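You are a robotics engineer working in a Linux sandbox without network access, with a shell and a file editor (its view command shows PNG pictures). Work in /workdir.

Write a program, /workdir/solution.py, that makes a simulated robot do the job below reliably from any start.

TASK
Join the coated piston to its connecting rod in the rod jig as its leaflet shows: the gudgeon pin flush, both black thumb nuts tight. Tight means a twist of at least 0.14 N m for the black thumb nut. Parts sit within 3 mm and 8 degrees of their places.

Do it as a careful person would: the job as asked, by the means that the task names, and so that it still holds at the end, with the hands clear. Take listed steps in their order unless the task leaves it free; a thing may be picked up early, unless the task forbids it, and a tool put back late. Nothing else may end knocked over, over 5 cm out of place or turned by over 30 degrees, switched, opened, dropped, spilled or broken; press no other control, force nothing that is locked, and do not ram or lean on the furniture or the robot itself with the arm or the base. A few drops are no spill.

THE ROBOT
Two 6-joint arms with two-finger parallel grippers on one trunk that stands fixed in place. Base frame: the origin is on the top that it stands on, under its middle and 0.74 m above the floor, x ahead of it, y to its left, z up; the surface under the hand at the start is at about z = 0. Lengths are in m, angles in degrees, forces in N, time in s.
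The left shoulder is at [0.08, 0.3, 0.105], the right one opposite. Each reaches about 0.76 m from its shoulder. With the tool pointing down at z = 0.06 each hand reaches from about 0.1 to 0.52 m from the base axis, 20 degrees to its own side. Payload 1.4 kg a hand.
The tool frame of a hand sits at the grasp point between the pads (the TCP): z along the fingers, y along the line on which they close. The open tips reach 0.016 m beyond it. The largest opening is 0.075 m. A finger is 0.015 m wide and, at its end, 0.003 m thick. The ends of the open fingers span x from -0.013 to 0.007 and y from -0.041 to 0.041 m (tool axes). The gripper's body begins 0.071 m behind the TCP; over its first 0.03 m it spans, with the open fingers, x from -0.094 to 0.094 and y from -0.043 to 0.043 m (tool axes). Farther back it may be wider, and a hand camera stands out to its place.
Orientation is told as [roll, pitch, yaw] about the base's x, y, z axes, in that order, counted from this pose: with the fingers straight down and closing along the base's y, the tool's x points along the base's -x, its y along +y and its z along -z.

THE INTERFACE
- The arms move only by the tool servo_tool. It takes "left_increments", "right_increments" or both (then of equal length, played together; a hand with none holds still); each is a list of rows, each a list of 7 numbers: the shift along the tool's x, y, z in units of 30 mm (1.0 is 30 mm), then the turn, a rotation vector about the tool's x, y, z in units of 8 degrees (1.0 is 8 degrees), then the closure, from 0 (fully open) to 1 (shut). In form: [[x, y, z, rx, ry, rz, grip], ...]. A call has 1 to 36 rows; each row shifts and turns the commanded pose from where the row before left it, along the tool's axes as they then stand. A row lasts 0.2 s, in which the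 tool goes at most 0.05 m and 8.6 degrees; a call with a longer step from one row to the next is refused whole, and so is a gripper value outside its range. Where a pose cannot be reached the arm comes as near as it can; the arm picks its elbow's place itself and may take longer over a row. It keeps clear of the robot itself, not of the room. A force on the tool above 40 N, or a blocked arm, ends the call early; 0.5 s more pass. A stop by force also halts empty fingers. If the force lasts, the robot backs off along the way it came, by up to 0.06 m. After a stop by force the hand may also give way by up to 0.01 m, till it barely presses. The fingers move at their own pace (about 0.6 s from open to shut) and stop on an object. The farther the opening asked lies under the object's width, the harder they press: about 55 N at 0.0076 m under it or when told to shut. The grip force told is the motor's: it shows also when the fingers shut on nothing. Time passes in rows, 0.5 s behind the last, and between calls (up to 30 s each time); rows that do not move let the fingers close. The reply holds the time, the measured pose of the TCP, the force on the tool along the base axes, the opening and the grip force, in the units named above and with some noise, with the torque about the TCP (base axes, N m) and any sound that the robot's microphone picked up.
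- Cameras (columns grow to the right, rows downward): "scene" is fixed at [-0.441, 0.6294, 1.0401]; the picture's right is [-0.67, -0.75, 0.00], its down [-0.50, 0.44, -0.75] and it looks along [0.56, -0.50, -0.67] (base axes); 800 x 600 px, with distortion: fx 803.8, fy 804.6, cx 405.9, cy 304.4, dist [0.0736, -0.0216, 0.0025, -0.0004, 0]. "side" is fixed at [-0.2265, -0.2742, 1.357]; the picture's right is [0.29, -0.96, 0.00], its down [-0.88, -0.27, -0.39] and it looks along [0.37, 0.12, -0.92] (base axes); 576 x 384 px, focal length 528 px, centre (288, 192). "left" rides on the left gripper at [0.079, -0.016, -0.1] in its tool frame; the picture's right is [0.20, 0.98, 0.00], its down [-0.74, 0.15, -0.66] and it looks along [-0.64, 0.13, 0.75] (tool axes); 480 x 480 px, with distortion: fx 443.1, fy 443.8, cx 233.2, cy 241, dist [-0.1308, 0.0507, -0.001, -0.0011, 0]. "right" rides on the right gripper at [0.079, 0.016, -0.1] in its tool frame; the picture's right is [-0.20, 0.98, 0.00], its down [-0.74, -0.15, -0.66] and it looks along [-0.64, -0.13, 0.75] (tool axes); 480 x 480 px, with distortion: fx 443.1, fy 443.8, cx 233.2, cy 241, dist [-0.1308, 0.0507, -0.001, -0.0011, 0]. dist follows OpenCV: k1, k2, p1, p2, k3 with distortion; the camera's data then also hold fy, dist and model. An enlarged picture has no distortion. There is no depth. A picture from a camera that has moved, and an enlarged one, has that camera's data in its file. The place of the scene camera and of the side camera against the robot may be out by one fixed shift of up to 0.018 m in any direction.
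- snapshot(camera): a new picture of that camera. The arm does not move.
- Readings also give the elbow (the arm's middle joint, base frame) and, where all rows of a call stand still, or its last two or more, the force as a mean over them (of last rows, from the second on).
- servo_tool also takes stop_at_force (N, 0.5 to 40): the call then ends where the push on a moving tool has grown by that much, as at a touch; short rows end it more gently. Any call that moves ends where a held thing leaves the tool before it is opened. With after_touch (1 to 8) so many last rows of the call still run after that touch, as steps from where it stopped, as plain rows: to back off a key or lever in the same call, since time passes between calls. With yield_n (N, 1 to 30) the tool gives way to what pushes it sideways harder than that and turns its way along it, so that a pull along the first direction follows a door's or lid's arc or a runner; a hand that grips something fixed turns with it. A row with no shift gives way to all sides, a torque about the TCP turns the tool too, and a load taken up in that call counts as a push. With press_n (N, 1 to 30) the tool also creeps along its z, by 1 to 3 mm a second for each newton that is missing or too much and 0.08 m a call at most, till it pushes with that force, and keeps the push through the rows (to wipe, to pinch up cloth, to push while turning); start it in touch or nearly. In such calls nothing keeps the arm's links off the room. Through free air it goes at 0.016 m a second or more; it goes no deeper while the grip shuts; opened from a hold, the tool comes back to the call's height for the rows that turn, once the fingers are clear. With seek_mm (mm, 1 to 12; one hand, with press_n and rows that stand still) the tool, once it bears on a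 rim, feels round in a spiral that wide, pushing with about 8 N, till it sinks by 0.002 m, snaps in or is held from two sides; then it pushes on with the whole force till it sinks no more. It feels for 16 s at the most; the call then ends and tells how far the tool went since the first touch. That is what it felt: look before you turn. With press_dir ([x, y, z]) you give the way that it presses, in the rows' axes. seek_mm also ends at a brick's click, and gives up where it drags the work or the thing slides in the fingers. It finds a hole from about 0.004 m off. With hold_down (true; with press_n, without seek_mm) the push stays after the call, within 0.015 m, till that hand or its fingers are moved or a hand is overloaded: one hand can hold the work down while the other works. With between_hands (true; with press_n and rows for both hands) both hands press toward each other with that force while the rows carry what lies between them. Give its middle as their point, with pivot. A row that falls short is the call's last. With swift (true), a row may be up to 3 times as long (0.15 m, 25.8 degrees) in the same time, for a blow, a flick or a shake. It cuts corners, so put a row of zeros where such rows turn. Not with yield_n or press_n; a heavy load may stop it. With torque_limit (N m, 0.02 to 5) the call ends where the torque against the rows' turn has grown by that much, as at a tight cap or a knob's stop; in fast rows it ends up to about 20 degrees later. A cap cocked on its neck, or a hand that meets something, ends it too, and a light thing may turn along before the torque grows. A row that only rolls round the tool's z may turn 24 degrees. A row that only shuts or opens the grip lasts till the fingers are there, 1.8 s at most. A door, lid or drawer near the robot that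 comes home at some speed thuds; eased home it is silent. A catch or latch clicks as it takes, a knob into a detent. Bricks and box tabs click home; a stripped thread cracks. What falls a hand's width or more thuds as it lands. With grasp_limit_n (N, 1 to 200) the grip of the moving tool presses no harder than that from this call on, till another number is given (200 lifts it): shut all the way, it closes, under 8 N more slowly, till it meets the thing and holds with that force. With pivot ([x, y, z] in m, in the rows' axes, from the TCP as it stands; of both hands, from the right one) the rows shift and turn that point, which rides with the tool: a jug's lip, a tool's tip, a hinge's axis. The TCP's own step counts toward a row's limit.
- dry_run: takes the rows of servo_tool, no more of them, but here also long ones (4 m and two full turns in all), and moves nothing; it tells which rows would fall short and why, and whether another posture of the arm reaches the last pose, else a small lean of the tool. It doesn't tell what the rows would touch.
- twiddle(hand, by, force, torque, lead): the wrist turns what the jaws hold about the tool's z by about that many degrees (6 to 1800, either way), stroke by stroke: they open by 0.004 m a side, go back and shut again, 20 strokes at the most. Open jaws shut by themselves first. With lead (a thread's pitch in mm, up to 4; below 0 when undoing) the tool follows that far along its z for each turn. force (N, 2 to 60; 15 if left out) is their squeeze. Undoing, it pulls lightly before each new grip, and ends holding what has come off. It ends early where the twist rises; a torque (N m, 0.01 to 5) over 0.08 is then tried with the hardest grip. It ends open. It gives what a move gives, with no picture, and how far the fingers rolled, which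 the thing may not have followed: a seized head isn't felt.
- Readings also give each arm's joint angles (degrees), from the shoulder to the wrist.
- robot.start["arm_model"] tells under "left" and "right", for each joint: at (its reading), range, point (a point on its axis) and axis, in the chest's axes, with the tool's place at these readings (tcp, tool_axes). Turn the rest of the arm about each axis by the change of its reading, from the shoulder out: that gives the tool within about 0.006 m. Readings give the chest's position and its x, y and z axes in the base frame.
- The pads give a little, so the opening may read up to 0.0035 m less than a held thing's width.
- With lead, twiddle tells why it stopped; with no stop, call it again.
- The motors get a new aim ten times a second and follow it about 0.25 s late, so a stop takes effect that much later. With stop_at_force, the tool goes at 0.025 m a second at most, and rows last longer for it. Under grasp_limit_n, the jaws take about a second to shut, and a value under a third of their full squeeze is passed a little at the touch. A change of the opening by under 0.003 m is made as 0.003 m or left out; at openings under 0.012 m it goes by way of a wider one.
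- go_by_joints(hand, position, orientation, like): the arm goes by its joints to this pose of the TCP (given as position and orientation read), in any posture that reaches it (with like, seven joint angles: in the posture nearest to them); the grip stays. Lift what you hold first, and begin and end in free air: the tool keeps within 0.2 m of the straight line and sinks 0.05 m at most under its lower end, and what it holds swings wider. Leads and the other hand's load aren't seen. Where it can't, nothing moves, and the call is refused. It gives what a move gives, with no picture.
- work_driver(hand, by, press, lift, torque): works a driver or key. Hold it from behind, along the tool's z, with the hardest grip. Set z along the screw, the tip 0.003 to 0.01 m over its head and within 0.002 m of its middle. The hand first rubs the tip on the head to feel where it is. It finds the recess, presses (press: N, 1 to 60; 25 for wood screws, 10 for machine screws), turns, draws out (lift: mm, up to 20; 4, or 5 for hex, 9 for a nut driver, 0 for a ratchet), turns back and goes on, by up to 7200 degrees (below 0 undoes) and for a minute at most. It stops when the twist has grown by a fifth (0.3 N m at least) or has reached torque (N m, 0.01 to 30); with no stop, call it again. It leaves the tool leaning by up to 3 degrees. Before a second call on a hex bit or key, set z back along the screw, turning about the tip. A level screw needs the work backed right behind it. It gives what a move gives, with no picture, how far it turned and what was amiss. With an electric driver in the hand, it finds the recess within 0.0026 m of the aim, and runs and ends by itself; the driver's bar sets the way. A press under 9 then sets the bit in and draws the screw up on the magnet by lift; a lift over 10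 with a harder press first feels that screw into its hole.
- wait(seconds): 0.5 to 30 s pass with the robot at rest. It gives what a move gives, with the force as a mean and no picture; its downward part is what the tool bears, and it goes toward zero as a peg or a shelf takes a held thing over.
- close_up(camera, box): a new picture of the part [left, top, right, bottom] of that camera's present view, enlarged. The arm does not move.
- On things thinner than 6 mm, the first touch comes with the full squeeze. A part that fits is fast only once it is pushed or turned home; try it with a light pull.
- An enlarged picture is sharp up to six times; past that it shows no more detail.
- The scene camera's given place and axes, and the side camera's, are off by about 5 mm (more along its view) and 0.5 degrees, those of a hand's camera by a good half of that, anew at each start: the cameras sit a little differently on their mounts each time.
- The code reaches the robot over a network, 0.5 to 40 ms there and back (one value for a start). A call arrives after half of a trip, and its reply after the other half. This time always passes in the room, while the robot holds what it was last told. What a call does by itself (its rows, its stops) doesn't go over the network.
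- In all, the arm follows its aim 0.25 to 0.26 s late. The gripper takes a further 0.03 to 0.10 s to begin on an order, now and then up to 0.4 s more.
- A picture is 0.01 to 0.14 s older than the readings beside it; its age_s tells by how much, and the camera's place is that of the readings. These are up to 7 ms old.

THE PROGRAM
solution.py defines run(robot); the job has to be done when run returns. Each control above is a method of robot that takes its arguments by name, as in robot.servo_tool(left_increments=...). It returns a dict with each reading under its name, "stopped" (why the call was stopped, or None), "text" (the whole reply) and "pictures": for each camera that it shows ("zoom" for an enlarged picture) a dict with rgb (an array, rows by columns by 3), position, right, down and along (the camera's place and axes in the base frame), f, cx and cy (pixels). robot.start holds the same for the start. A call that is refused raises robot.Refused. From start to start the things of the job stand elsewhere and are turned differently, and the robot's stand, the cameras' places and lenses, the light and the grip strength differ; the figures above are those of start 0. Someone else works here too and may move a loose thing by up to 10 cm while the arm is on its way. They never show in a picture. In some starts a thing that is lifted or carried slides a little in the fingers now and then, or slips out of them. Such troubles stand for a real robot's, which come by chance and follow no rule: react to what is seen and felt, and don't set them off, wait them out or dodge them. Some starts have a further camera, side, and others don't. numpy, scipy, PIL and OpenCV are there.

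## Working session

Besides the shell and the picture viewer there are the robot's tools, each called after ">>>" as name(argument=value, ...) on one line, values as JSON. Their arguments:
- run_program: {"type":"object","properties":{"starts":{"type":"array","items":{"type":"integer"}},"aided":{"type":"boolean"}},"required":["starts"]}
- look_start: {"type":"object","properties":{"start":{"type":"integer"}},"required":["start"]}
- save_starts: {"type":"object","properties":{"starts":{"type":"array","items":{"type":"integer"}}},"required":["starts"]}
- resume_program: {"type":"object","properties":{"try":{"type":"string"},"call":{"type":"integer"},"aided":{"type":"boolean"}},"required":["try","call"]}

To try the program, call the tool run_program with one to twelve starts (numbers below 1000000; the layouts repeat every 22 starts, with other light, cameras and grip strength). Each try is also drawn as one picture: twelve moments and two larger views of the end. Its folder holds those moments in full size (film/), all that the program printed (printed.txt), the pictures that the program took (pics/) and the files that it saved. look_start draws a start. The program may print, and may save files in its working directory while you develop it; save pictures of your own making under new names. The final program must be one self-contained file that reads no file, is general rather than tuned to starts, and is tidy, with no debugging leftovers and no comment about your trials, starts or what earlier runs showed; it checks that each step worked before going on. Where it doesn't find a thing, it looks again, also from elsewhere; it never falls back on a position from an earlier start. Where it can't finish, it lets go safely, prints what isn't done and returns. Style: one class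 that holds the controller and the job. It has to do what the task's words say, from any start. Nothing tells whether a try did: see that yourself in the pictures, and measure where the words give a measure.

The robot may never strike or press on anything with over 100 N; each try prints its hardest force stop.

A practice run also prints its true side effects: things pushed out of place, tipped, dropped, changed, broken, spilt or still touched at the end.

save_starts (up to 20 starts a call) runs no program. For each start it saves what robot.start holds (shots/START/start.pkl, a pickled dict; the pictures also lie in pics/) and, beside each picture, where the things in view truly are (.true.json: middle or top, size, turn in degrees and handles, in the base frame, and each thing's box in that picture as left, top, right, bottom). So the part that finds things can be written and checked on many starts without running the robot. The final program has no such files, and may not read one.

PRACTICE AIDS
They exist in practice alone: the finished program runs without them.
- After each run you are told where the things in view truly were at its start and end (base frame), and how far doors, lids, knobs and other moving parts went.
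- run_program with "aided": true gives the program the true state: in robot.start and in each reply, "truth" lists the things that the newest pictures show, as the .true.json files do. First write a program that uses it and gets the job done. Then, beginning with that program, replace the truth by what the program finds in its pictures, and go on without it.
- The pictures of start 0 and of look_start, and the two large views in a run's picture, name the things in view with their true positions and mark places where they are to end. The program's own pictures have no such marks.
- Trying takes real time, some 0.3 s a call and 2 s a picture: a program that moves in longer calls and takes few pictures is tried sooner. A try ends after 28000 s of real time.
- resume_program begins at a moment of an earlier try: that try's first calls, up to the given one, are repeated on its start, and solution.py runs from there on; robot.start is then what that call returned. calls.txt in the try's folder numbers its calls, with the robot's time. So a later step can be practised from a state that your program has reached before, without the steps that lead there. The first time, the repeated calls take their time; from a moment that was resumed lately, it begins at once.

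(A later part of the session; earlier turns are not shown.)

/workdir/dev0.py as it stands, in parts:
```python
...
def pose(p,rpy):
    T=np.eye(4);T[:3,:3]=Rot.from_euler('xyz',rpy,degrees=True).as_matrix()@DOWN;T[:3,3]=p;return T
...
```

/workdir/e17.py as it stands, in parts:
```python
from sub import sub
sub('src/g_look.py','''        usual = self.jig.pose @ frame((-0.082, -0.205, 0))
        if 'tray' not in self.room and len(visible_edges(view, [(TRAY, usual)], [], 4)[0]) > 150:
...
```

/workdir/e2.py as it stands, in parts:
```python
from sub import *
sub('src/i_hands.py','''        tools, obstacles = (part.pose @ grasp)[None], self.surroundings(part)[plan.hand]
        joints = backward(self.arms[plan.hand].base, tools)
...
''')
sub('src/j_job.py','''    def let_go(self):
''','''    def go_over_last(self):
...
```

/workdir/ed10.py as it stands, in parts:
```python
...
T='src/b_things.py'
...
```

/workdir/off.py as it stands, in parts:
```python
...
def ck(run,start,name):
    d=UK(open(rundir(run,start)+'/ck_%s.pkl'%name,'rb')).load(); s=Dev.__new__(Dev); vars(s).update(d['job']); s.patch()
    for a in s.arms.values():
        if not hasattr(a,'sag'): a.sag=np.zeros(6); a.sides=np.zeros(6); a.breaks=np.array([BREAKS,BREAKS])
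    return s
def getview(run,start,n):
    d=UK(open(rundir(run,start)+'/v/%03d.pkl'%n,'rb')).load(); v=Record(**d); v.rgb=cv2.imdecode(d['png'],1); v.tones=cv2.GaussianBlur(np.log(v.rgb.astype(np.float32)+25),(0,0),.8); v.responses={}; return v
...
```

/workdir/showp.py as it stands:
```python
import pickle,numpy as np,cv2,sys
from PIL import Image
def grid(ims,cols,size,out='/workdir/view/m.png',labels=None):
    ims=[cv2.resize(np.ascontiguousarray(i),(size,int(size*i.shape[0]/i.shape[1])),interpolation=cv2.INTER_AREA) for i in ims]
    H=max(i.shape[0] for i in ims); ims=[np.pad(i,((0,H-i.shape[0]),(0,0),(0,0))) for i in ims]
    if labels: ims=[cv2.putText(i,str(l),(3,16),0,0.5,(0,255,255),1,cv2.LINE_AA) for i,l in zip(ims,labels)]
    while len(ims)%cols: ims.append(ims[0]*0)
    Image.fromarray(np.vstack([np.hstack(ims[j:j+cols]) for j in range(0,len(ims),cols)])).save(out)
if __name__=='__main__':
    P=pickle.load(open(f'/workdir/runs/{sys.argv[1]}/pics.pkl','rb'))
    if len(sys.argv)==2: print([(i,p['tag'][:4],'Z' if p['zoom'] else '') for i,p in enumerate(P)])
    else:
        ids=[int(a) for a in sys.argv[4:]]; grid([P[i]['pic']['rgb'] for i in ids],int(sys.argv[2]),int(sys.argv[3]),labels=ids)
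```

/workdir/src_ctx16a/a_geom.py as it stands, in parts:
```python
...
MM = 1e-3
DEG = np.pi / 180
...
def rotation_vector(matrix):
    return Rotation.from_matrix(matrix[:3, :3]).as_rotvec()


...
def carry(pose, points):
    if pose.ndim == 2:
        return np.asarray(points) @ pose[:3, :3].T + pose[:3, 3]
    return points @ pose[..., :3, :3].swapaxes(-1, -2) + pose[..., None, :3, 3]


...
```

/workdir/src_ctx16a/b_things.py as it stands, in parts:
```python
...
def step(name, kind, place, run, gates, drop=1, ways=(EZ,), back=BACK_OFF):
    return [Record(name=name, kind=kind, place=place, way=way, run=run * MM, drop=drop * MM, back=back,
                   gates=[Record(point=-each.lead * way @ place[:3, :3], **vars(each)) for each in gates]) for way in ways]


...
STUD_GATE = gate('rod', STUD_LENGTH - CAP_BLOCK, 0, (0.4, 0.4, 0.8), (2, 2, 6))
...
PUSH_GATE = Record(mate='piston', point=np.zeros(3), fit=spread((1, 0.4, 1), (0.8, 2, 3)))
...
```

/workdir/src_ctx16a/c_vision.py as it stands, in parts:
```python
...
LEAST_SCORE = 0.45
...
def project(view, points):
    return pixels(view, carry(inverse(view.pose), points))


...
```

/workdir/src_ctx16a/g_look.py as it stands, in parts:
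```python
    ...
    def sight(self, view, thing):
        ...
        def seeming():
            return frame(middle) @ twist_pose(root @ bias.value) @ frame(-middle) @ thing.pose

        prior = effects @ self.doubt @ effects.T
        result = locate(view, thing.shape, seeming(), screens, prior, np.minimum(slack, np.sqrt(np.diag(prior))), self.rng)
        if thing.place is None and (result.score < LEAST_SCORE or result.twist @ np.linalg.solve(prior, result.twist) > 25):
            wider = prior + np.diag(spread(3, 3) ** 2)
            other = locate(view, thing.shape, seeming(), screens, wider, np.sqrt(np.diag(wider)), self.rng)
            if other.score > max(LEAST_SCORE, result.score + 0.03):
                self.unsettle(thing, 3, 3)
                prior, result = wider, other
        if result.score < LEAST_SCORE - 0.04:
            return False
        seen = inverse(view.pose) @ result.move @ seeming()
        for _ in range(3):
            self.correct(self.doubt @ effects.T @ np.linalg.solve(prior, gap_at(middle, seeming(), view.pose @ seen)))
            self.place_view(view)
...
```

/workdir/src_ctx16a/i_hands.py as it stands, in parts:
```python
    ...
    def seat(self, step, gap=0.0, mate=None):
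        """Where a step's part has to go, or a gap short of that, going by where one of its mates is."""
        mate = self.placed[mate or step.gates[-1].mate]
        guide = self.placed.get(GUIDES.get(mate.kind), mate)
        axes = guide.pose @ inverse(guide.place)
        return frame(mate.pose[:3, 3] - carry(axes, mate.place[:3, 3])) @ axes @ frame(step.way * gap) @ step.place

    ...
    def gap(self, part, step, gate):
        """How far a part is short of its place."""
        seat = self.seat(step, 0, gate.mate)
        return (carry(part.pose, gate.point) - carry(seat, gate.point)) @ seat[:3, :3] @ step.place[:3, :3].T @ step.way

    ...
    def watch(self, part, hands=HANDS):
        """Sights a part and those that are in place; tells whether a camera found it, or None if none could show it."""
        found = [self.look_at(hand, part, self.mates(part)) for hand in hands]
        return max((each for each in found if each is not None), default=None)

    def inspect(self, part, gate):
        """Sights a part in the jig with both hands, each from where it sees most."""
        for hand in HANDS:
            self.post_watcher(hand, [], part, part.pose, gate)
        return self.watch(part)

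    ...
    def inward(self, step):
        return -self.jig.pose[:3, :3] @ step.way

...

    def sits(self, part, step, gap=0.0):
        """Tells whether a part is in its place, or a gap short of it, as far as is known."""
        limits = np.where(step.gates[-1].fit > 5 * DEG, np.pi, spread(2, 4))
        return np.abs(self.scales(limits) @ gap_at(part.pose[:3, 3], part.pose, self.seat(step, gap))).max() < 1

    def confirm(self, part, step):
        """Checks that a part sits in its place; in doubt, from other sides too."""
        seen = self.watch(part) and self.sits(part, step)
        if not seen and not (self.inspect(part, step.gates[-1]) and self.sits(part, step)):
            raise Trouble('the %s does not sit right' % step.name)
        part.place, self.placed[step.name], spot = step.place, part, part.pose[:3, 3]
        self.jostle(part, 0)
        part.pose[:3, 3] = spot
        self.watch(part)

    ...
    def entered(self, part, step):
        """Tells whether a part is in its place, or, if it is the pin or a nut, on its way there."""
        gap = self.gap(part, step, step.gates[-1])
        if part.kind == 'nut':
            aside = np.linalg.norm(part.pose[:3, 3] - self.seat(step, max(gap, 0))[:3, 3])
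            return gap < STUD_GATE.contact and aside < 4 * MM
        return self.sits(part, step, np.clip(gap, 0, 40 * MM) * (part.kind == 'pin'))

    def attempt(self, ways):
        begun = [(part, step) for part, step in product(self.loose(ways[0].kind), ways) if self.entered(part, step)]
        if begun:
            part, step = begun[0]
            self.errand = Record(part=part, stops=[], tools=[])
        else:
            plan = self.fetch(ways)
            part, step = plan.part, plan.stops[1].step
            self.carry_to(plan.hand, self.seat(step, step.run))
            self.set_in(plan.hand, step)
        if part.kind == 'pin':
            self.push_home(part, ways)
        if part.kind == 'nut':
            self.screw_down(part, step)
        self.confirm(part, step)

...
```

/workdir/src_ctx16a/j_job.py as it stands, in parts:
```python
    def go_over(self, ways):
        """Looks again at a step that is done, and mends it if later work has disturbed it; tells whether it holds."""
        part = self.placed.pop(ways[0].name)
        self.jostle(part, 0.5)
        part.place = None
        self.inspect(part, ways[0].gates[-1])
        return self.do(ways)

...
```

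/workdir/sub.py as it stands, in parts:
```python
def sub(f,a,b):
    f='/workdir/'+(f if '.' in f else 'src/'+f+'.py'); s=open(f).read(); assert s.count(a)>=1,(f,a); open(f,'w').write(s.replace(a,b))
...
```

```bash
cd /workdir && for s in 1050 1056; do echo == $s; grep "^PICK\|ASIDE" runs/044_start$s/log.txt | cut -c1-120; python - <<E
from off import *
j=ck(44,$s,'survey'); T=j.room.get('tray'); print('jig',j.jig.pose[:3,3]*1e3,'tray',T and (T[1][:3,3]*1e3, rotation_vector(T[1])/DEG))
E
done
```

```text
== 1050
PICK cup cup right 17.0 at [176.04 -19.87   0.05] tilts [14, 15] tcp [-2.77  0.   22.34] z [ 0.26  0.   -0.97] x [-0.97 
PICK cup cup right 16.0 at [127.3  -19.9    0.09] tilts [14, 15] tcp [-2.77  0.   22.34] z [ 0.26  0.   -0.97] x [-0.97 
PICK piston piston right 19.4 at [305.9  -62.91   0.19] tilts [19, 20] tcp [-3.85 -1.27 45.44] z [ 0.32  0.11 -0.94] x [
PICK rod RELAY right 17.3 at [377.41 -32.76   7.84] tilts [15, 15] tcp [ 0.   11.78 87.84] z [ 0.   -0.97  0.26] x [ 0. 
PICK rod rod left 17.0 at [208.33 -22.89   8.38] tilts [0, 90] tcp [ 0.  10.7 88.5] z [ 0. -1.  0.] x [ 0. -0. -1.] way 
PICK pin gudgeon pin right 19.2 at [ 283.54 -499.47   15.49] tilts [19, 29] tcp [-5.35 18.    9.27] z [ 0.5   0.   -0.87
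PICK shell lower shell right 17.0 at [ 254.13 -278.69   19.52] tilts [26, 13] tcp [-18.27   0.     3.34] z [ 0.26 -0.   
PICK spool journal right 21.5 at [ 147.52 -403.57   16.09] tilts [0, 18] tcp [-4.06  0.    3.84] z [ 0.34  0.   -0.94] x
PICK shell upper shell right 14.8 at [ 451.84 -271.27    0.24] tilts [25, 23] tcp [ 16.42   0.   -25.  ] z [-0.42  0.   
PICK cap cap right 18.6 at [ 354.18 -124.62    0.1 ] tilts [20, 18] tcp [24.34  0.   21.05] z [ 0.34  0.   -0.94] x [-0.
PICK nut near nut right 17.4 at [ 442.1  -429.64    0.06] tilts [14, 13] tcp [-6.23 -1.67 22.62] z [ 0.25  0.07 -0.97] x
PICK nut far nut right 17.6 at [ 226.95 -161.59    0.06] tilts [15, 15] tcp [-6.23 -1.67 22.62] z [ 0.25  0.07 -0.97] x 
jig [ 339.43 -203.48    0.  ] tray (array([ 256.38, -420.41,    5.37]), array([-2.9 ,  0.5 , -2.16]))
== 1056
PICK cup cup right 17.0 at [305.98  49.31   0.13] tilts [14, 15] tcp [-2.77  0.   22.34] z [ 0.26  0.   -0.97] x [-0.97 
PICK piston piston right 19.4 at [158.1  106.34   0.03] tilts [20, 20] tcp [-3.85  1.27 45.44] z [ 0.32 -0.11 -0.94] x [
PICK rod rod left 15.2 at [388.05  54.05   7.92] tilts [6, 95] tcp [ 0.   10.44 87.58] z [ 0.   -1.    0.09] x [ 0.   -0
PICK pin gudgeon pin right 15.4 at [ 132.91 -208.45    8.47] tilts [19, 20] tcp [ -0.   -19.82  12.32] z [-0.    0.34 -0
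PICK pin gudgeon pin right 14.9 at [ 130.63 -207.79    8.36] tilts [16, 33] tcp [-6.22 18.74 10.77] z [ 0.48 -0.26 -0.84
PICK shell lower shell right 19.1 at [154.33 -39.43  19.61] tilts [20, 19] tcp [9.49 0.   2.2 ] z [ 0.34  0.   -0.94] x 
PICK spool journal right 19.0 at [ 305.41 -255.35   19.86] tilts [17, 24] tcp [-5.94  0.    6.83] z [ 0.42  0.   -0.91] 
PICK shell upper shell right 13.5 at [ 432.28 -265.02    0.17] tilts [14, 14] tcp [  3.16   0.   -29.78] z [-0.26  0.   
PICK cap cap right 13.5 at [ 469.34 -192.86    0.22] tilts [10, 9] tcp [24.03  0.   19.13] z [ 0.17  0.   -0.98] x [-0.9
PICK nut near nut right 18.0 at [ 338.9  -368.25    0.04] tilts [14, 13] tcp [-5.59 -3.23 22.62] z [ 0.22  0.13 -0.97] x
PICK nut near nut right 17.8 at [ 231.04 -198.6     0.04] tilts [14, 13] tcp [-6.23 -1.67 22.62] z [ 0.25  0.07 -0.97] x
PICK nut RELAY right 18.7 at [ 333.42 -327.15    9.99] tilts [3, 3] tcp [ 0.  10.7 16.5] z [-0. -1. -0.] x [-0. -0.  1.]
PICK nut RELAY right 16.6 at [257.93 -14.42  10.12] tilts [45, 32] tcp [ 7.31 -1.96 21.57] z [-0.68  0.18 -0.71] x [-0.6
PICK nut far nut right 18.0 at [320.76  46.09  -0.  ] tilts [12, 15] tcp [-5.59 -3.23 22.62] z [ 0.22  0.13 -0.97] x [-0
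jig [ 339.63 -121.47    0.  ] tray (array([ 263.21, -346.35,    1.89]), array([-0.62, -1.23,  3.05]))
```

```bash
cd /workdir && python - <<E
from off import *
a=ck(44,1049,'survey'); b=ck(44,1049,'gudgeon_pin')
print(a.room['leaflet'][1][:3,3]*1e3,rotation_vector(a.room['leaflet'][1])/DEG,b.room['leaflet'][1][:3,3]*1e3, a.jig.pose[:3,3]*1e3)
ims=[];lab=[]
for k in (236,237,238,240):
    v=getview(44,1049,k); img=v.rgb.copy()
    for L,c in ((a.room['leaflet'][1],(255,0,0)),(b.room['leaflet'][1],(0,0,255))):
        for u,w in project(v,carry(L,[[0,y,0] for y in np.arange(-.206,.21,.0103)]+[[h*.57,.206,h] for h in np.arange(0,.25,.01)])): cv2.circle(img,(int(u*16),int(w*16)),24,c,-1,cv2.LINE_AA,4)
    ims.append(img); lab.append(str(k))
grid(ims,2,480,labels=lab)
E
grep "^PICK pin" runs/044_start1049/log.txt | cut -c1-170
```

```text
[ 535.6  -213.21    1.98] [-0.54  0.68 -0.7 ] [ 535.6  -213.21    1.98] [ 340.16 -212.18    0.  ]
PICK pin gudgeon pin right 18.0 at [ 317.04 -104.68    8.47] tilts [4, 29] tcp [-5.35 18.    9.27] z [ 0.5   0.   -0.87] x [ 0. -1. -0.] way [0. 1. 0.] cpu 163
PICK pin gudgeon pin right 15.1 at [511.69  28.29   8.99] tilts [17, 40] tcp [ -7.81 -19.06   9.31] z [ 0.64  0.09 -0.76] x [-0.06  1.    0.07] way [-0. -1. -0.] cpu 241
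PICK pin gudgeon pin right 10.8 at [512.53  29.98   8.04] tilts [15, 50] tcp [-10.45  19.19   8.77] z [ 0.76 -0.09 -0.64] x [-0.07 -1.    0.06] way [0. 1. 0.] cpu 276
```

View /workdir/view/m.png

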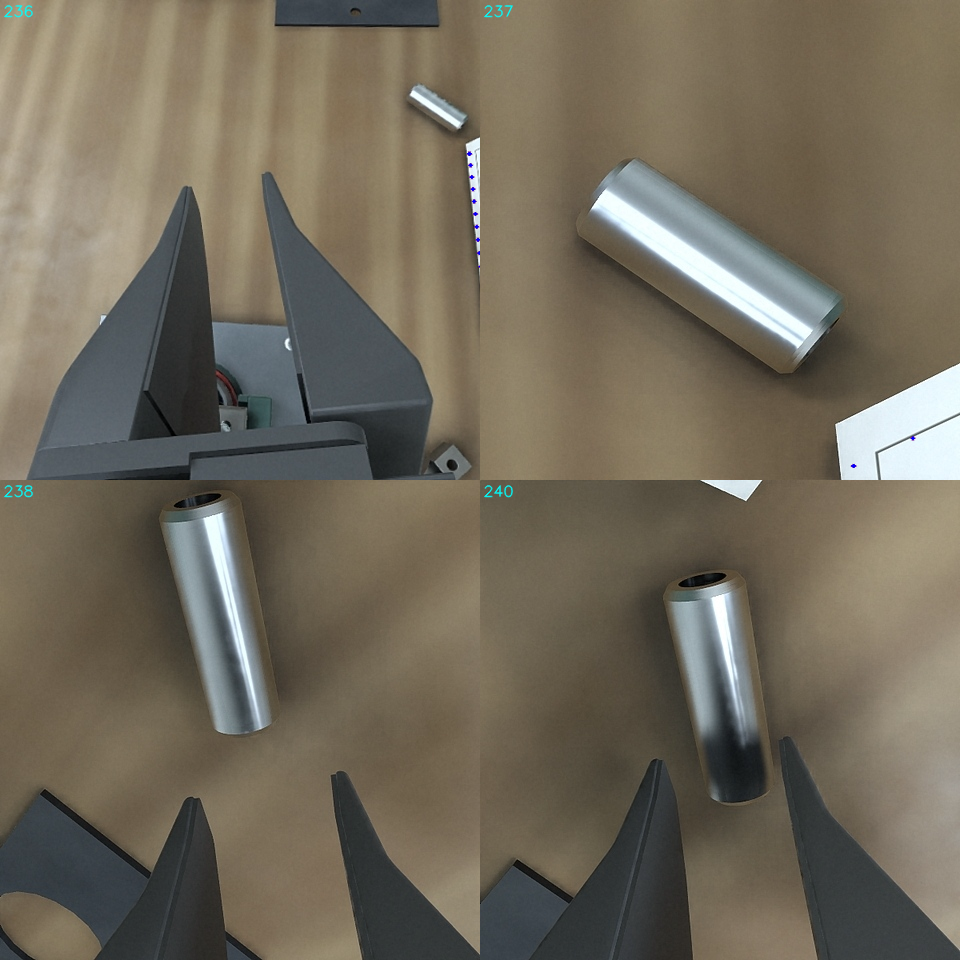

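```bash
cd /workdir && cat > e3.py <<'E'
from sub import *
sub('src/g_look.py','''            if other.score > max(LEAST_SCORE, result.score + 0.03):''','''            if other.score > max(LEAST_SCORE, result.score + 0.03) and other.count > max(25, count / 2):''')
sub('src/i_hands.py','''        """Checks that a part sits in its place; in doubt, from other sides too."""
        seen = self.watch(part) and self.sits(part, step)
''','''        """Checks that a part sits in its place; in doubt, from other sides too. The pin has just been gauged."""
        seen = (part.kind == 'pin' or self.watch(part)) and self.sits(part, step)
''')
sub('src/i_hands.py','''        gap = self.gap(part, step, step.gates[-1])
        if part.kind == 'nut':
            aside = np.linalg.norm(part.pose[:3, 3] - self.seat(step, max(gap, 0))[:3, 3])
            return gap < STUD_GATE.contact and aside < 4 * MM
        return self.sits(part, step, np.clip(gap, 0, 40 * MM) * (part.kind == 'pin'))
''','''        gap = self.gap(part, step, step.gates[-1])
        aside = np.linalg.norm(part.pose[:3, 3] - self.seat(step, max(gap, 0))[:3, 3])
        if part.kind == 'nut':
            return gap < STUD_GATE.contact and aside < 4 * MM
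        if part.kind == 'pin':
            return gap < 40 * MM and aside < 10 * MM and abs(part.pose[:3, 1] @ self.inward(step)) > np.cos(15 * DEG)
        return self.sits(part, step)
''')
sub('src/i_hands.py','''            part, step = begun[0]
            self.errand = Record(part=part, stops=[], tools=[])
''','''            part, step = begun[0]
            self.errand = Record(part=part, stops=[], tools=[])
            if part.kind == 'pin':
                part.pose = self.seat(step, self.gap(part, step, PUSH_GATE))
''')
sub('src/j_job.py','''        self.inspect(part, ways[0].gates[-1])
''','''        if part.kind != 'pin':
            self.inspect(part, ways[0].gates[-1])
''')
sub('src/i_hands.py',"def sits(self, part, step, gap=0.0):\n        \"\"\"Tells whether a part is in its place, or a gap short of it, as far as is known.","def sits(self, part, step):\n        \"\"\"Tells whether a part is in its place, as far as is known.")
sub('src/i_hands.py',"part.pose, self.seat(step, gap))).max() < 1","part.pose, self.seat(step))).max() < 1")
E
python e3.py; grep -n "sits(" src/*.py devtail.py; ./build.sh dev8.py; awk 'length>125' src/*.py; L=runs/044_start1051/log.txt; n=$(grep -n GOOVER $L | tail -1 | cut -d: -f1); tail -n +$n $L | cut -c1-200 | head -24
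```

```text
src/i_hands.py:459:    def sits(self, part, step):
src/i_hands.py:466:        seen = (part.kind == 'pin' or self.watch(part)) and self.sits(part, step)
src/i_hands.py:467:        if not seen and not (self.inspect(part, step.gates[-1]) and self.sits(part, step)):
src/i_hands.py:687:        return self.sits(part, step)
GOOVER
  bearings #506 r True  jig 64/601 1.1 
 watcher True az -109 el 58 d 247
  bearings #507 l True  jig 72/697 2.1 
 watcher True az 68 el 48 d 239
  #508 l [-0.49  0.25  0.03 |-0.06 -0.00 -0.19]  jig 67/835 0.3 cup 71/180 0.4 pis 64/785 0.4 rod 52/454 1.6 she 65/46 1.5 spo 80/100 1.5 !cap 38/71 2.5 pin 77/57 3.0
  #509 r [-0.29  0.65  0.30 |-0.15 -0.00  0.02]  jig 68/776 0.8 cup 76/250 0.5 pis 64/929 0.4 rod 61/279 1.7 she 60/37 3.2 spo 83/127 1.6 she 46/60 4.3 pin 77/80 1.2
  bearings #510 r True  jig 66/721 2.6 
  gauge #511 r True ang 43 y 0.30   jig 73/820 0.2 cup 80/223 0.7 pis 67/796 0.3 rod 60/355 0.9 spo 87/57 0.7
  #512 l [-0.09  0.42 -0.01 |-0.09 -0.01  0.03]  jig 68/838 0.1 cup 73/175 0.2 pis 64/771 0.1 rod 58/435 0.1 she 62/48 0.4 spo 79/98 0.4 !cap 35/34 1.2 pin 73/80 1.1
  #513 r [-0.09  0.45  0.06 |-0.13 -0.00  0.05]  jig 72/812 0.0 cup 80/225 0.1 pis 66/794 0.1 rod 60/356 0.0 she 66/23 0.4 spo 87/56 0.5 pin 65/112 2.5
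  #514 l [-0.09  0.57  0.00 |-0.04 -0.08  0.07]  jig 67/839 0.1 cup 73/174 0.1 pis 64/766 0.0 rod 57/436 0.0 she 57/57 0.4 spo 78/98 0.1 cap 45/47 1.6 pin 75/81 1.0
  #515 r [-0.02  0.55 -0.04 |-0.00 -0.14  0.15]  jig 70/816 0.0 cup 79/220 0.1 pis 66/784 0.0 rod 59/354 0.1 she 68/29 1.0 spo 87/55 0.3 pin 63/119 0.4
STEP gudgeon pin True t 2398.4 
     cup         [ 0.30  0.24  0.15 |-0.03  0.00  0.32]
     piston      [ 0.84 -0.09  0.05 | 0.05  0.05 -0.26]
     rod         [ 0.72 -0.47  0.09 |-0.10 -1.59  0.63]
     lower shell [-1.12 -0.73 -0.15 |-1.08 -1.50  1.42]
     journal     [-1.18 -0.83 -0.22 | 0.04 -0.53  0.35]
     upper shell [-0.84 -0.68 -0.09 | 0.08  0.19 -0.94]
     cap         [-1.77 -0.06 -0.26 | 0.31 -0.81  0.47]
     far nut     [-0.77  0.35  0.93 | 0.36 -0.99 -0.15]
     near nut    [-2.34 -0.82 -0.21 | 0.21 -0.25 -0.48]
     gudgeon pin [ 0.78  0.44  0.01 | 0.04 -0.09 -0.11]
```

```bash
cd /workdir && cat runs/04[234]_start*/log.txt | grep "stroke" | grep -v "\[\]$" | cut -c1-260 | head; grep -h "stroke False" runs/044_start105[14]/log.txt | cut -c1-330 | head -14; cat runs/04[234]_start*/log.txt | grep "^TROUBLE\|^  STOPPED" | sed 's/row [0-9]*/row N/' | cut -c1-90 | sort | uniq -c | sort -rn | head -40
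```

```text
  stroke False stopped in row 32 (right hand): the torque grew by the amount asked; the commanded pose is now the measured one q [43.6, 10.3, 0.0, 86.1, 79.4, 87.0, 64.8] lag [-0.49 -5.7   6.36 -0.54 -0.25 38.74] F [-1.4, -0.1, -0.1] M [0.0, 0.0, -0.04] w 0.0178 []
  stroke False stopped in row 3 (right hand): the torque grew by the amount asked; the commanded pose is now the measured one q [58.0, 6.2, 0.0, 90.6, 79.8, 87.5, -98.4] lag [-14.95  -1.65   1.89  -1.     0.2  201.97] F [2.2, 3.6, 4.8] M [0.12, -0.04, -0.22] w 0.0178 []
  stroke False stopped in row 26 (right hand): the torque grew by the amount asked; the commanded pose is now the measured one q [40.8, 19.5, 0.0, 73.5, 78.5, 90.1, 32.5] lag [-1.39 -4.79  6.36  4.38 -2.   73.23] F [-0.8, -0.8, 0.2] M [-0.02, 0.0, -0.07] w 0.0178 []
  stroke False stopped in row 5 (right hand): the torque grew by the amount asked; the commanded pose is now the measured one q [47.3, 15.8, 0.0, 78.2, 82.6, 82.2, -94.9] lag [ -7.89  -1.28   1.7    0.3   -9.89 200.75] F [1.6, 2.0, 1.7] M [0.09, -0.04, -0.18] w 0.0178 []
  stroke False stopped in row 4 (right hand): the torque grew by the amount asked; the commanded pose is now the measured one q [58.0, 6.7, 0.0, 90.2, 79.9, 87.5, -95.9] lag [-14.76  -2.15   2.36  -1.07   0.35 199.54] F [2.0, 4.3, 4.9] M [0.09, -0.01, -0.15] w 0.0178 []
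  stroke False stopped in row 4 (right hand): the torque grew by the amount asked; the commanded pose is now the measured one q [58.5, 7.2, 0.0, 89.8, 79.9, 87.6, -93.2] lag [-15.03  -2.58   2.93  -1.14   0.28 196.76] F [2.5, 3.7, 3.6] M [0.15, -0.04, -0.21] w 0.0178 []
  stroke False stopped in row 17 (right hand): the torque grew by the amount asked; the commanded pose is now the measured one q [35.8, 14.8, 0.0, 80.4, 79.4, 88.0, -1.3] lag [-4.35 -4.45  5.4   4.42 -5.3  93.22] F [0.0, 0.1, -0.6] M [0.04, -0.03, -0.07] w 0.0179 []
  stroke False stopped in row 4 (right hand): the torque grew by the amount asked; the commanded pose is now the measured one q [40.6, 11.4, 0.0, 84.5, 83.6, 83.8, -82.1] lag [ -9.11  -1.08   1.38   0.2   -9.56 173.99] F [0.2, -0.7, 0.4] M [0.09, -0.06, -0.25] w 0.0179 []
  stroke False stopped in row 10 (right hand): the torque grew by the amount asked; the commanded pose is now the measured one q [30.9, 20.0, 0.0, 73.2, 76.4, 85.5, -17.6] lag [ -1.75   0.74  -1.21   7.12 -12.52  88.39] F [-0.8, 0.2, 0.2] M [0.0, -0.02, -0.09] w 0.0178 []
  stroke False stopped in row 5 (right hand): the torque grew by the amount asked; the commanded pose is now the measured one q [31.9, 20.6, 0.0, 72.3, 81.1, 80.2, -58.0] lag [ -2.68   0.18  -0.31   2.51 -17.86 128.73] F [-1.8, 0.6, 0.0] M [-0.03, -0.1, -0.27] w 0.0179 []
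  stroke False stopped in row 4 (right hand): the torque grew by the amount asked; the commanded pose is now the measured one q [40.1, 11.0, 0.0, 84.8, 82.7, 83.5, -78.9] lag [ -8.64  -1.36   1.91   1.32  -9.83 176.72] F [0.3, 0.2, 0.0] M [0.04, 0.01, -0.05] w 0.0179 []
  stroke False stopped in row 5 (right hand): the torque grew by the amount asked; the commanded pose is now the measured one q [40.3, 11.0, 0.0, 85.3, 82.1, 83.3, -78.7] lag [ -8.87  -1.26   1.43   1.85  -9.95 176.61] F [1.0, 0.3, 0.1] M [0.02, -0.02, -0.11] w 0.0179 []
     16   STOPPED right stopped in row N (right hand): the held thing left the tool; the commanded
      9 TROUBLE the hand was held up on its way to the pin
      8 TROUBLE the cup has slid in the fingers
      7 TROUBLE a nut was not found
      6 TROUBLE the nut is not in the hand
      6   STOPPED right None ['right hand out of reach, approached as far as the arm can']
      4 TROUBLE the shell is not where it was
      4 TROUBLE the shell is not in the hand
      3 TROUBLE the gudgeon pin did not go home
      3 TROUBLE the cup is not where it was
      2 TROUBLE the spool is not where it was
      2 TROUBLE the rod is not in the hand
      2 TROUBLE the pin was lost from sight
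      2 TROUBLE the pin is not where it was
      2 TROUBLE the pin is not in the hand
      2 TROUBLE the pin does not lie as it seemed to
      2 TROUBLE the gudgeon pin has jammed
      2 TROUBLE the cap is not where it was
      2 TROUBLE the cap is not in the hand
      2   STOPPED left stopped in row N (left hand): the held thing left the tool; the commanded p
      1 TROUBLE the spool is not in the hand
      1 TROUBLE the shell has slid in the fingers
      1 TROUBLE the piston is not where it was
      1 TROUBLE the piston is not in the hand
      1 TROUBLE the hand was held up on its way to the cup
      1 TROUBLE the gudgeon pin does not sit right
      1 TROUBLE in regroup 7, in empty_hands
```

```bash
cd /workdir && ls && cat build.sh && wc -l src/*.py
```

```text
__pycache__
ba.py
build.sh
cal10.pkl
camu.py
ctx.sh
dev0.py
dev1.py
dev10.py
dev2.py
dev3.py
dev4.py
dev5.py
dev6.py
dev7.py
dev8.py
dev9.py
dev_r.py
devlib.py
devtail.py
dv.py
e1.py
e11.py
e12.py
e13.py
e14.py
e15.py
e16.py
e17.py
e2.py
e3.py
e4.py
ed1.py
ed10.py
ed11.py
ed2.py
ed3.py
ed4.py
ed5.py
ed6.py
ed7.py
ed8.py
ed9.py
finger.pkl
jig.pkl
jigs.pkl
kin.py
layouts.pkl
mem.txt
mk.sh
mont.py
new_hands.txt
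nuts.py
o0.pkl
o1.pkl
o1.txt
o2.txt
o43a.txt
o43b.txt
off.py
parts.pkl
parts2.pkl
parts_p.py
pics
play.pkl
plot.py
prof
pulserows.pkl
runs
shots
showp.py
solution.py
src
src_ctx10
src_ctx11
src_ctx12a
src_ctx13a
src_ctx14a
src_ctx14b
src_ctx15a
src_ctx15b
src_ctx16a
src_ctx2
src_ctx7
src_ctx8
src_ctx9
start0
sub.py
t1.py
t10.py
t100.py
t101.py
t102.py
t103.py
t104.py
t105.py
t106.py
t107.py
t108.py
t109.py
t11.py
t110.py
t111.py
t112.py
t113.py
t114.py
t115.py
t116.py
t117.py
t118.py
t119.py
t12.py
t120.py
t121.py
t122.py
t123.py
t124.py
t125.py
t126.py
t127.py
t128.py
t129.py
t13.py
t130.py
t131.py
t132.py
t133.py
t134.py
t135.py
t136.py
t137.py
t14.py
t15.py
t16.py
t17.py
t18.py
t19.py
t2.py
t20.py
t21.py
t22.py
t23.py
t24.py
t25.py
t26.py
t27.py
t28.py
t29.py
t3.py
t30.py
t31.py
t32.py
t33.py
t34.py
t35.py
t36.py
t37.py
t38.py
t39.py
t4.py
t40.py
t41.py
t42.py
t43.py
t5.py
t50.py
t51.py
t52.py
t53.py
t54.py
t55.py
t56.py
t57.py
t58.py
t59.py
t6.py
t60.py
t61.py
t62.py
t63.py
t64.py
t65.py
t66.py
t67.py
t7.py
t70.py
t71.py
t72.py
t73.py
t74.py
t8.py
t80.py
t81.py
t82.py
t83.py
t84.py
t85.py
t86.py
t87.py
t88.py
t89.py
t9.py
t90.py
t91.py
t92.py
t93.py
t94.py
t95.py
t96.py
t97.py
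t98.py
view
which.txt
z13.pkl
#!/bin/bash
# usage: build.sh [dev tail file]
cd /workdir
if [ -n "$1" ]; then T="devtail.py $1"; else T=src/z_run.py; fi
cat src/a_*.py src/b_arm.py src/b_models.py src/b_things.py src/c_vision.py src/c_find.py src/[d-y]_*.py $T > solution.py; python -c "import solution"
   200 src/a_geom.py
   128 src/b_arm.py
    77 src/b_models.py
   265 src/b_things.py
   188 src/c_find.py
   210 src/c_vision.py
   297 src/f_move.py
   283 src/g_look.py
   153 src/h_parts.py
   769 src/i_hands.py
    37 src/j_job.py
     4 src/z_run.py
  2611 total
```

```bash
cd /workdir && cp -r src src_ctx16b && ./build.sh dev8.py && cat dev8.py src/z_run.py src/j_job.py && diff -r src src_ctx16a
```

```text
class Dev8(Dev):
    def survey(s):
        super().survey(); log('missing',[p.kind for p in s.missing()],list(s.room),s.room['leaflet'][0] is LEAFLET_ROOM); s.save('survey')
    def do(s,ways):
        ok=super().do(ways); log('STEP',ways[0].name,ok,'t',s.readings['time_s'],s.state()); s.save(ways[0].name); return ok
    def go_over(s,ways): s.step=ways[0]; s.gate=None; log('GOOVER'); return super().go_over(ways)
@guarded
def run(robot,box):
    j=Dev8(Proxy(robot)); box.append(j); j.run()


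def run(robot):
    PistonJob(robot).run()

    def go_over(self, ways):
        """Looks again at a step that is done, and mends it if later work has disturbed it; tells whether it holds."""
        part = self.placed.pop(ways[0].name)
        self.jostle(part, 0.5)
        part.place = None
        if part.kind != 'pin':
            self.inspect(part, ways[0].gates[-1])
        return self.do(ways)

    def go_over_last(self):
        """Goes over the step that was done last, unless a loose part lies in the jig; tells whether the work can go on."""
        last = [ways for ways in STEPS if ways[0].name == list(self.placed)[-1]]
        return not last or any(self.in_jig(part) for part in self.loose()) or self.go_over(last[0])

    def let_go(self):
        for _ in range(ATTEMPTS):
            try:
                return self.empty_hands()
            except self.mishaps as trouble:
                print('In letting go: %s.' % trouble)

    def run(self):
        """Carries out the leaflet's steps in order, then goes over the first nut and the pin once more."""
        steps = {ways[0].name: ways for ways in STEPS}
        tasks = [(self.do, ways) for ways in STEPS] + [(self.go_over, steps[name]) for name in ('near nut', 'gudgeon pin')]
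        try:
            self.survey()
            while tasks and tasks[0][0](tasks[0][1]):
                tasks.pop(0)
                for arm in self.arms.values():
                    arm.failures = []
        except self.mishaps as trouble:
            print('Giving up: %s.' % trouble)
        self.let_go()
        left = ', '.join(dict.fromkeys(ways[0].name for _, ways in tasks))
        print('Not done: %s.' % left if left else 'The piston is on its rod: the pin is flush and both nuts are tight.')
diff -r src/g_look.py src_ctx16a/g_look.py
136c136
<             if other.score > max(LEAST_SCORE, result.score + 0.03) and other.count > max(25, count / 2):
---
>             if other.score > max(LEAST_SCORE, result.score + 0.03):
diff -r src/i_hands.py src_ctx16a/i_hands.py
459,460c459,460
<     def sits(self, part, step):
<         """Tells whether a part is in its place, as far as is known."""
---
>     def sits(self, part, step, gap=0.0):
>         """Tells whether a part is in its place, or a gap short of it, as far as is known."""
462c462
<         return np.abs(self.scales(limits) @ gap_at(part.pose[:3, 3], part.pose, self.seat(step))).max() < 1
---
>         return np.abs(self.scales(limits) @ gap_at(part.pose[:3, 3], part.pose, self.seat(step, gap))).max() < 1
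465,466c465,466
<         """Checks that a part sits in its place; in doubt, from other sides too. The pin has just been gauged."""
<         seen = (part.kind == 'pin' or self.watch(part)) and self.sits(part, step)
---
>         """Checks that a part sits in its place; in doubt, from other sides too."""
>         seen = self.watch(part) and self.sits(part, step)
682d681
<         aside = np.linalg.norm(part.pose[:3, 3] - self.seat(step, max(gap, 0))[:3, 3])
683a683
>             aside = np.linalg.norm(part.pose[:3, 3] - self.seat(step, max(gap, 0))[:3, 3])
685,687c685
<         if part.kind == 'pin':
<             return gap < 40 * MM and aside < 10 * MM and abs(part.pose[:3, 1] @ self.inward(step)) > np.cos(15 * DEG)
<         return self.sits(part, step)
---
>         return self.sits(part, step, np.clip(gap, 0, 40 * MM) * (part.kind == 'pin'))
694,695d691
<             if part.kind == 'pin':
<                 part.pose = self.seat(step, self.gap(part, step, PUSH_GATE))
diff -r src/j_job.py src_ctx16a/j_job.py
7,8c7
<         if part.kind != 'pin':
<             self.inspect(part, ways[0].gates[-1])
---
>         self.inspect(part, ways[0].gates[-1])
```

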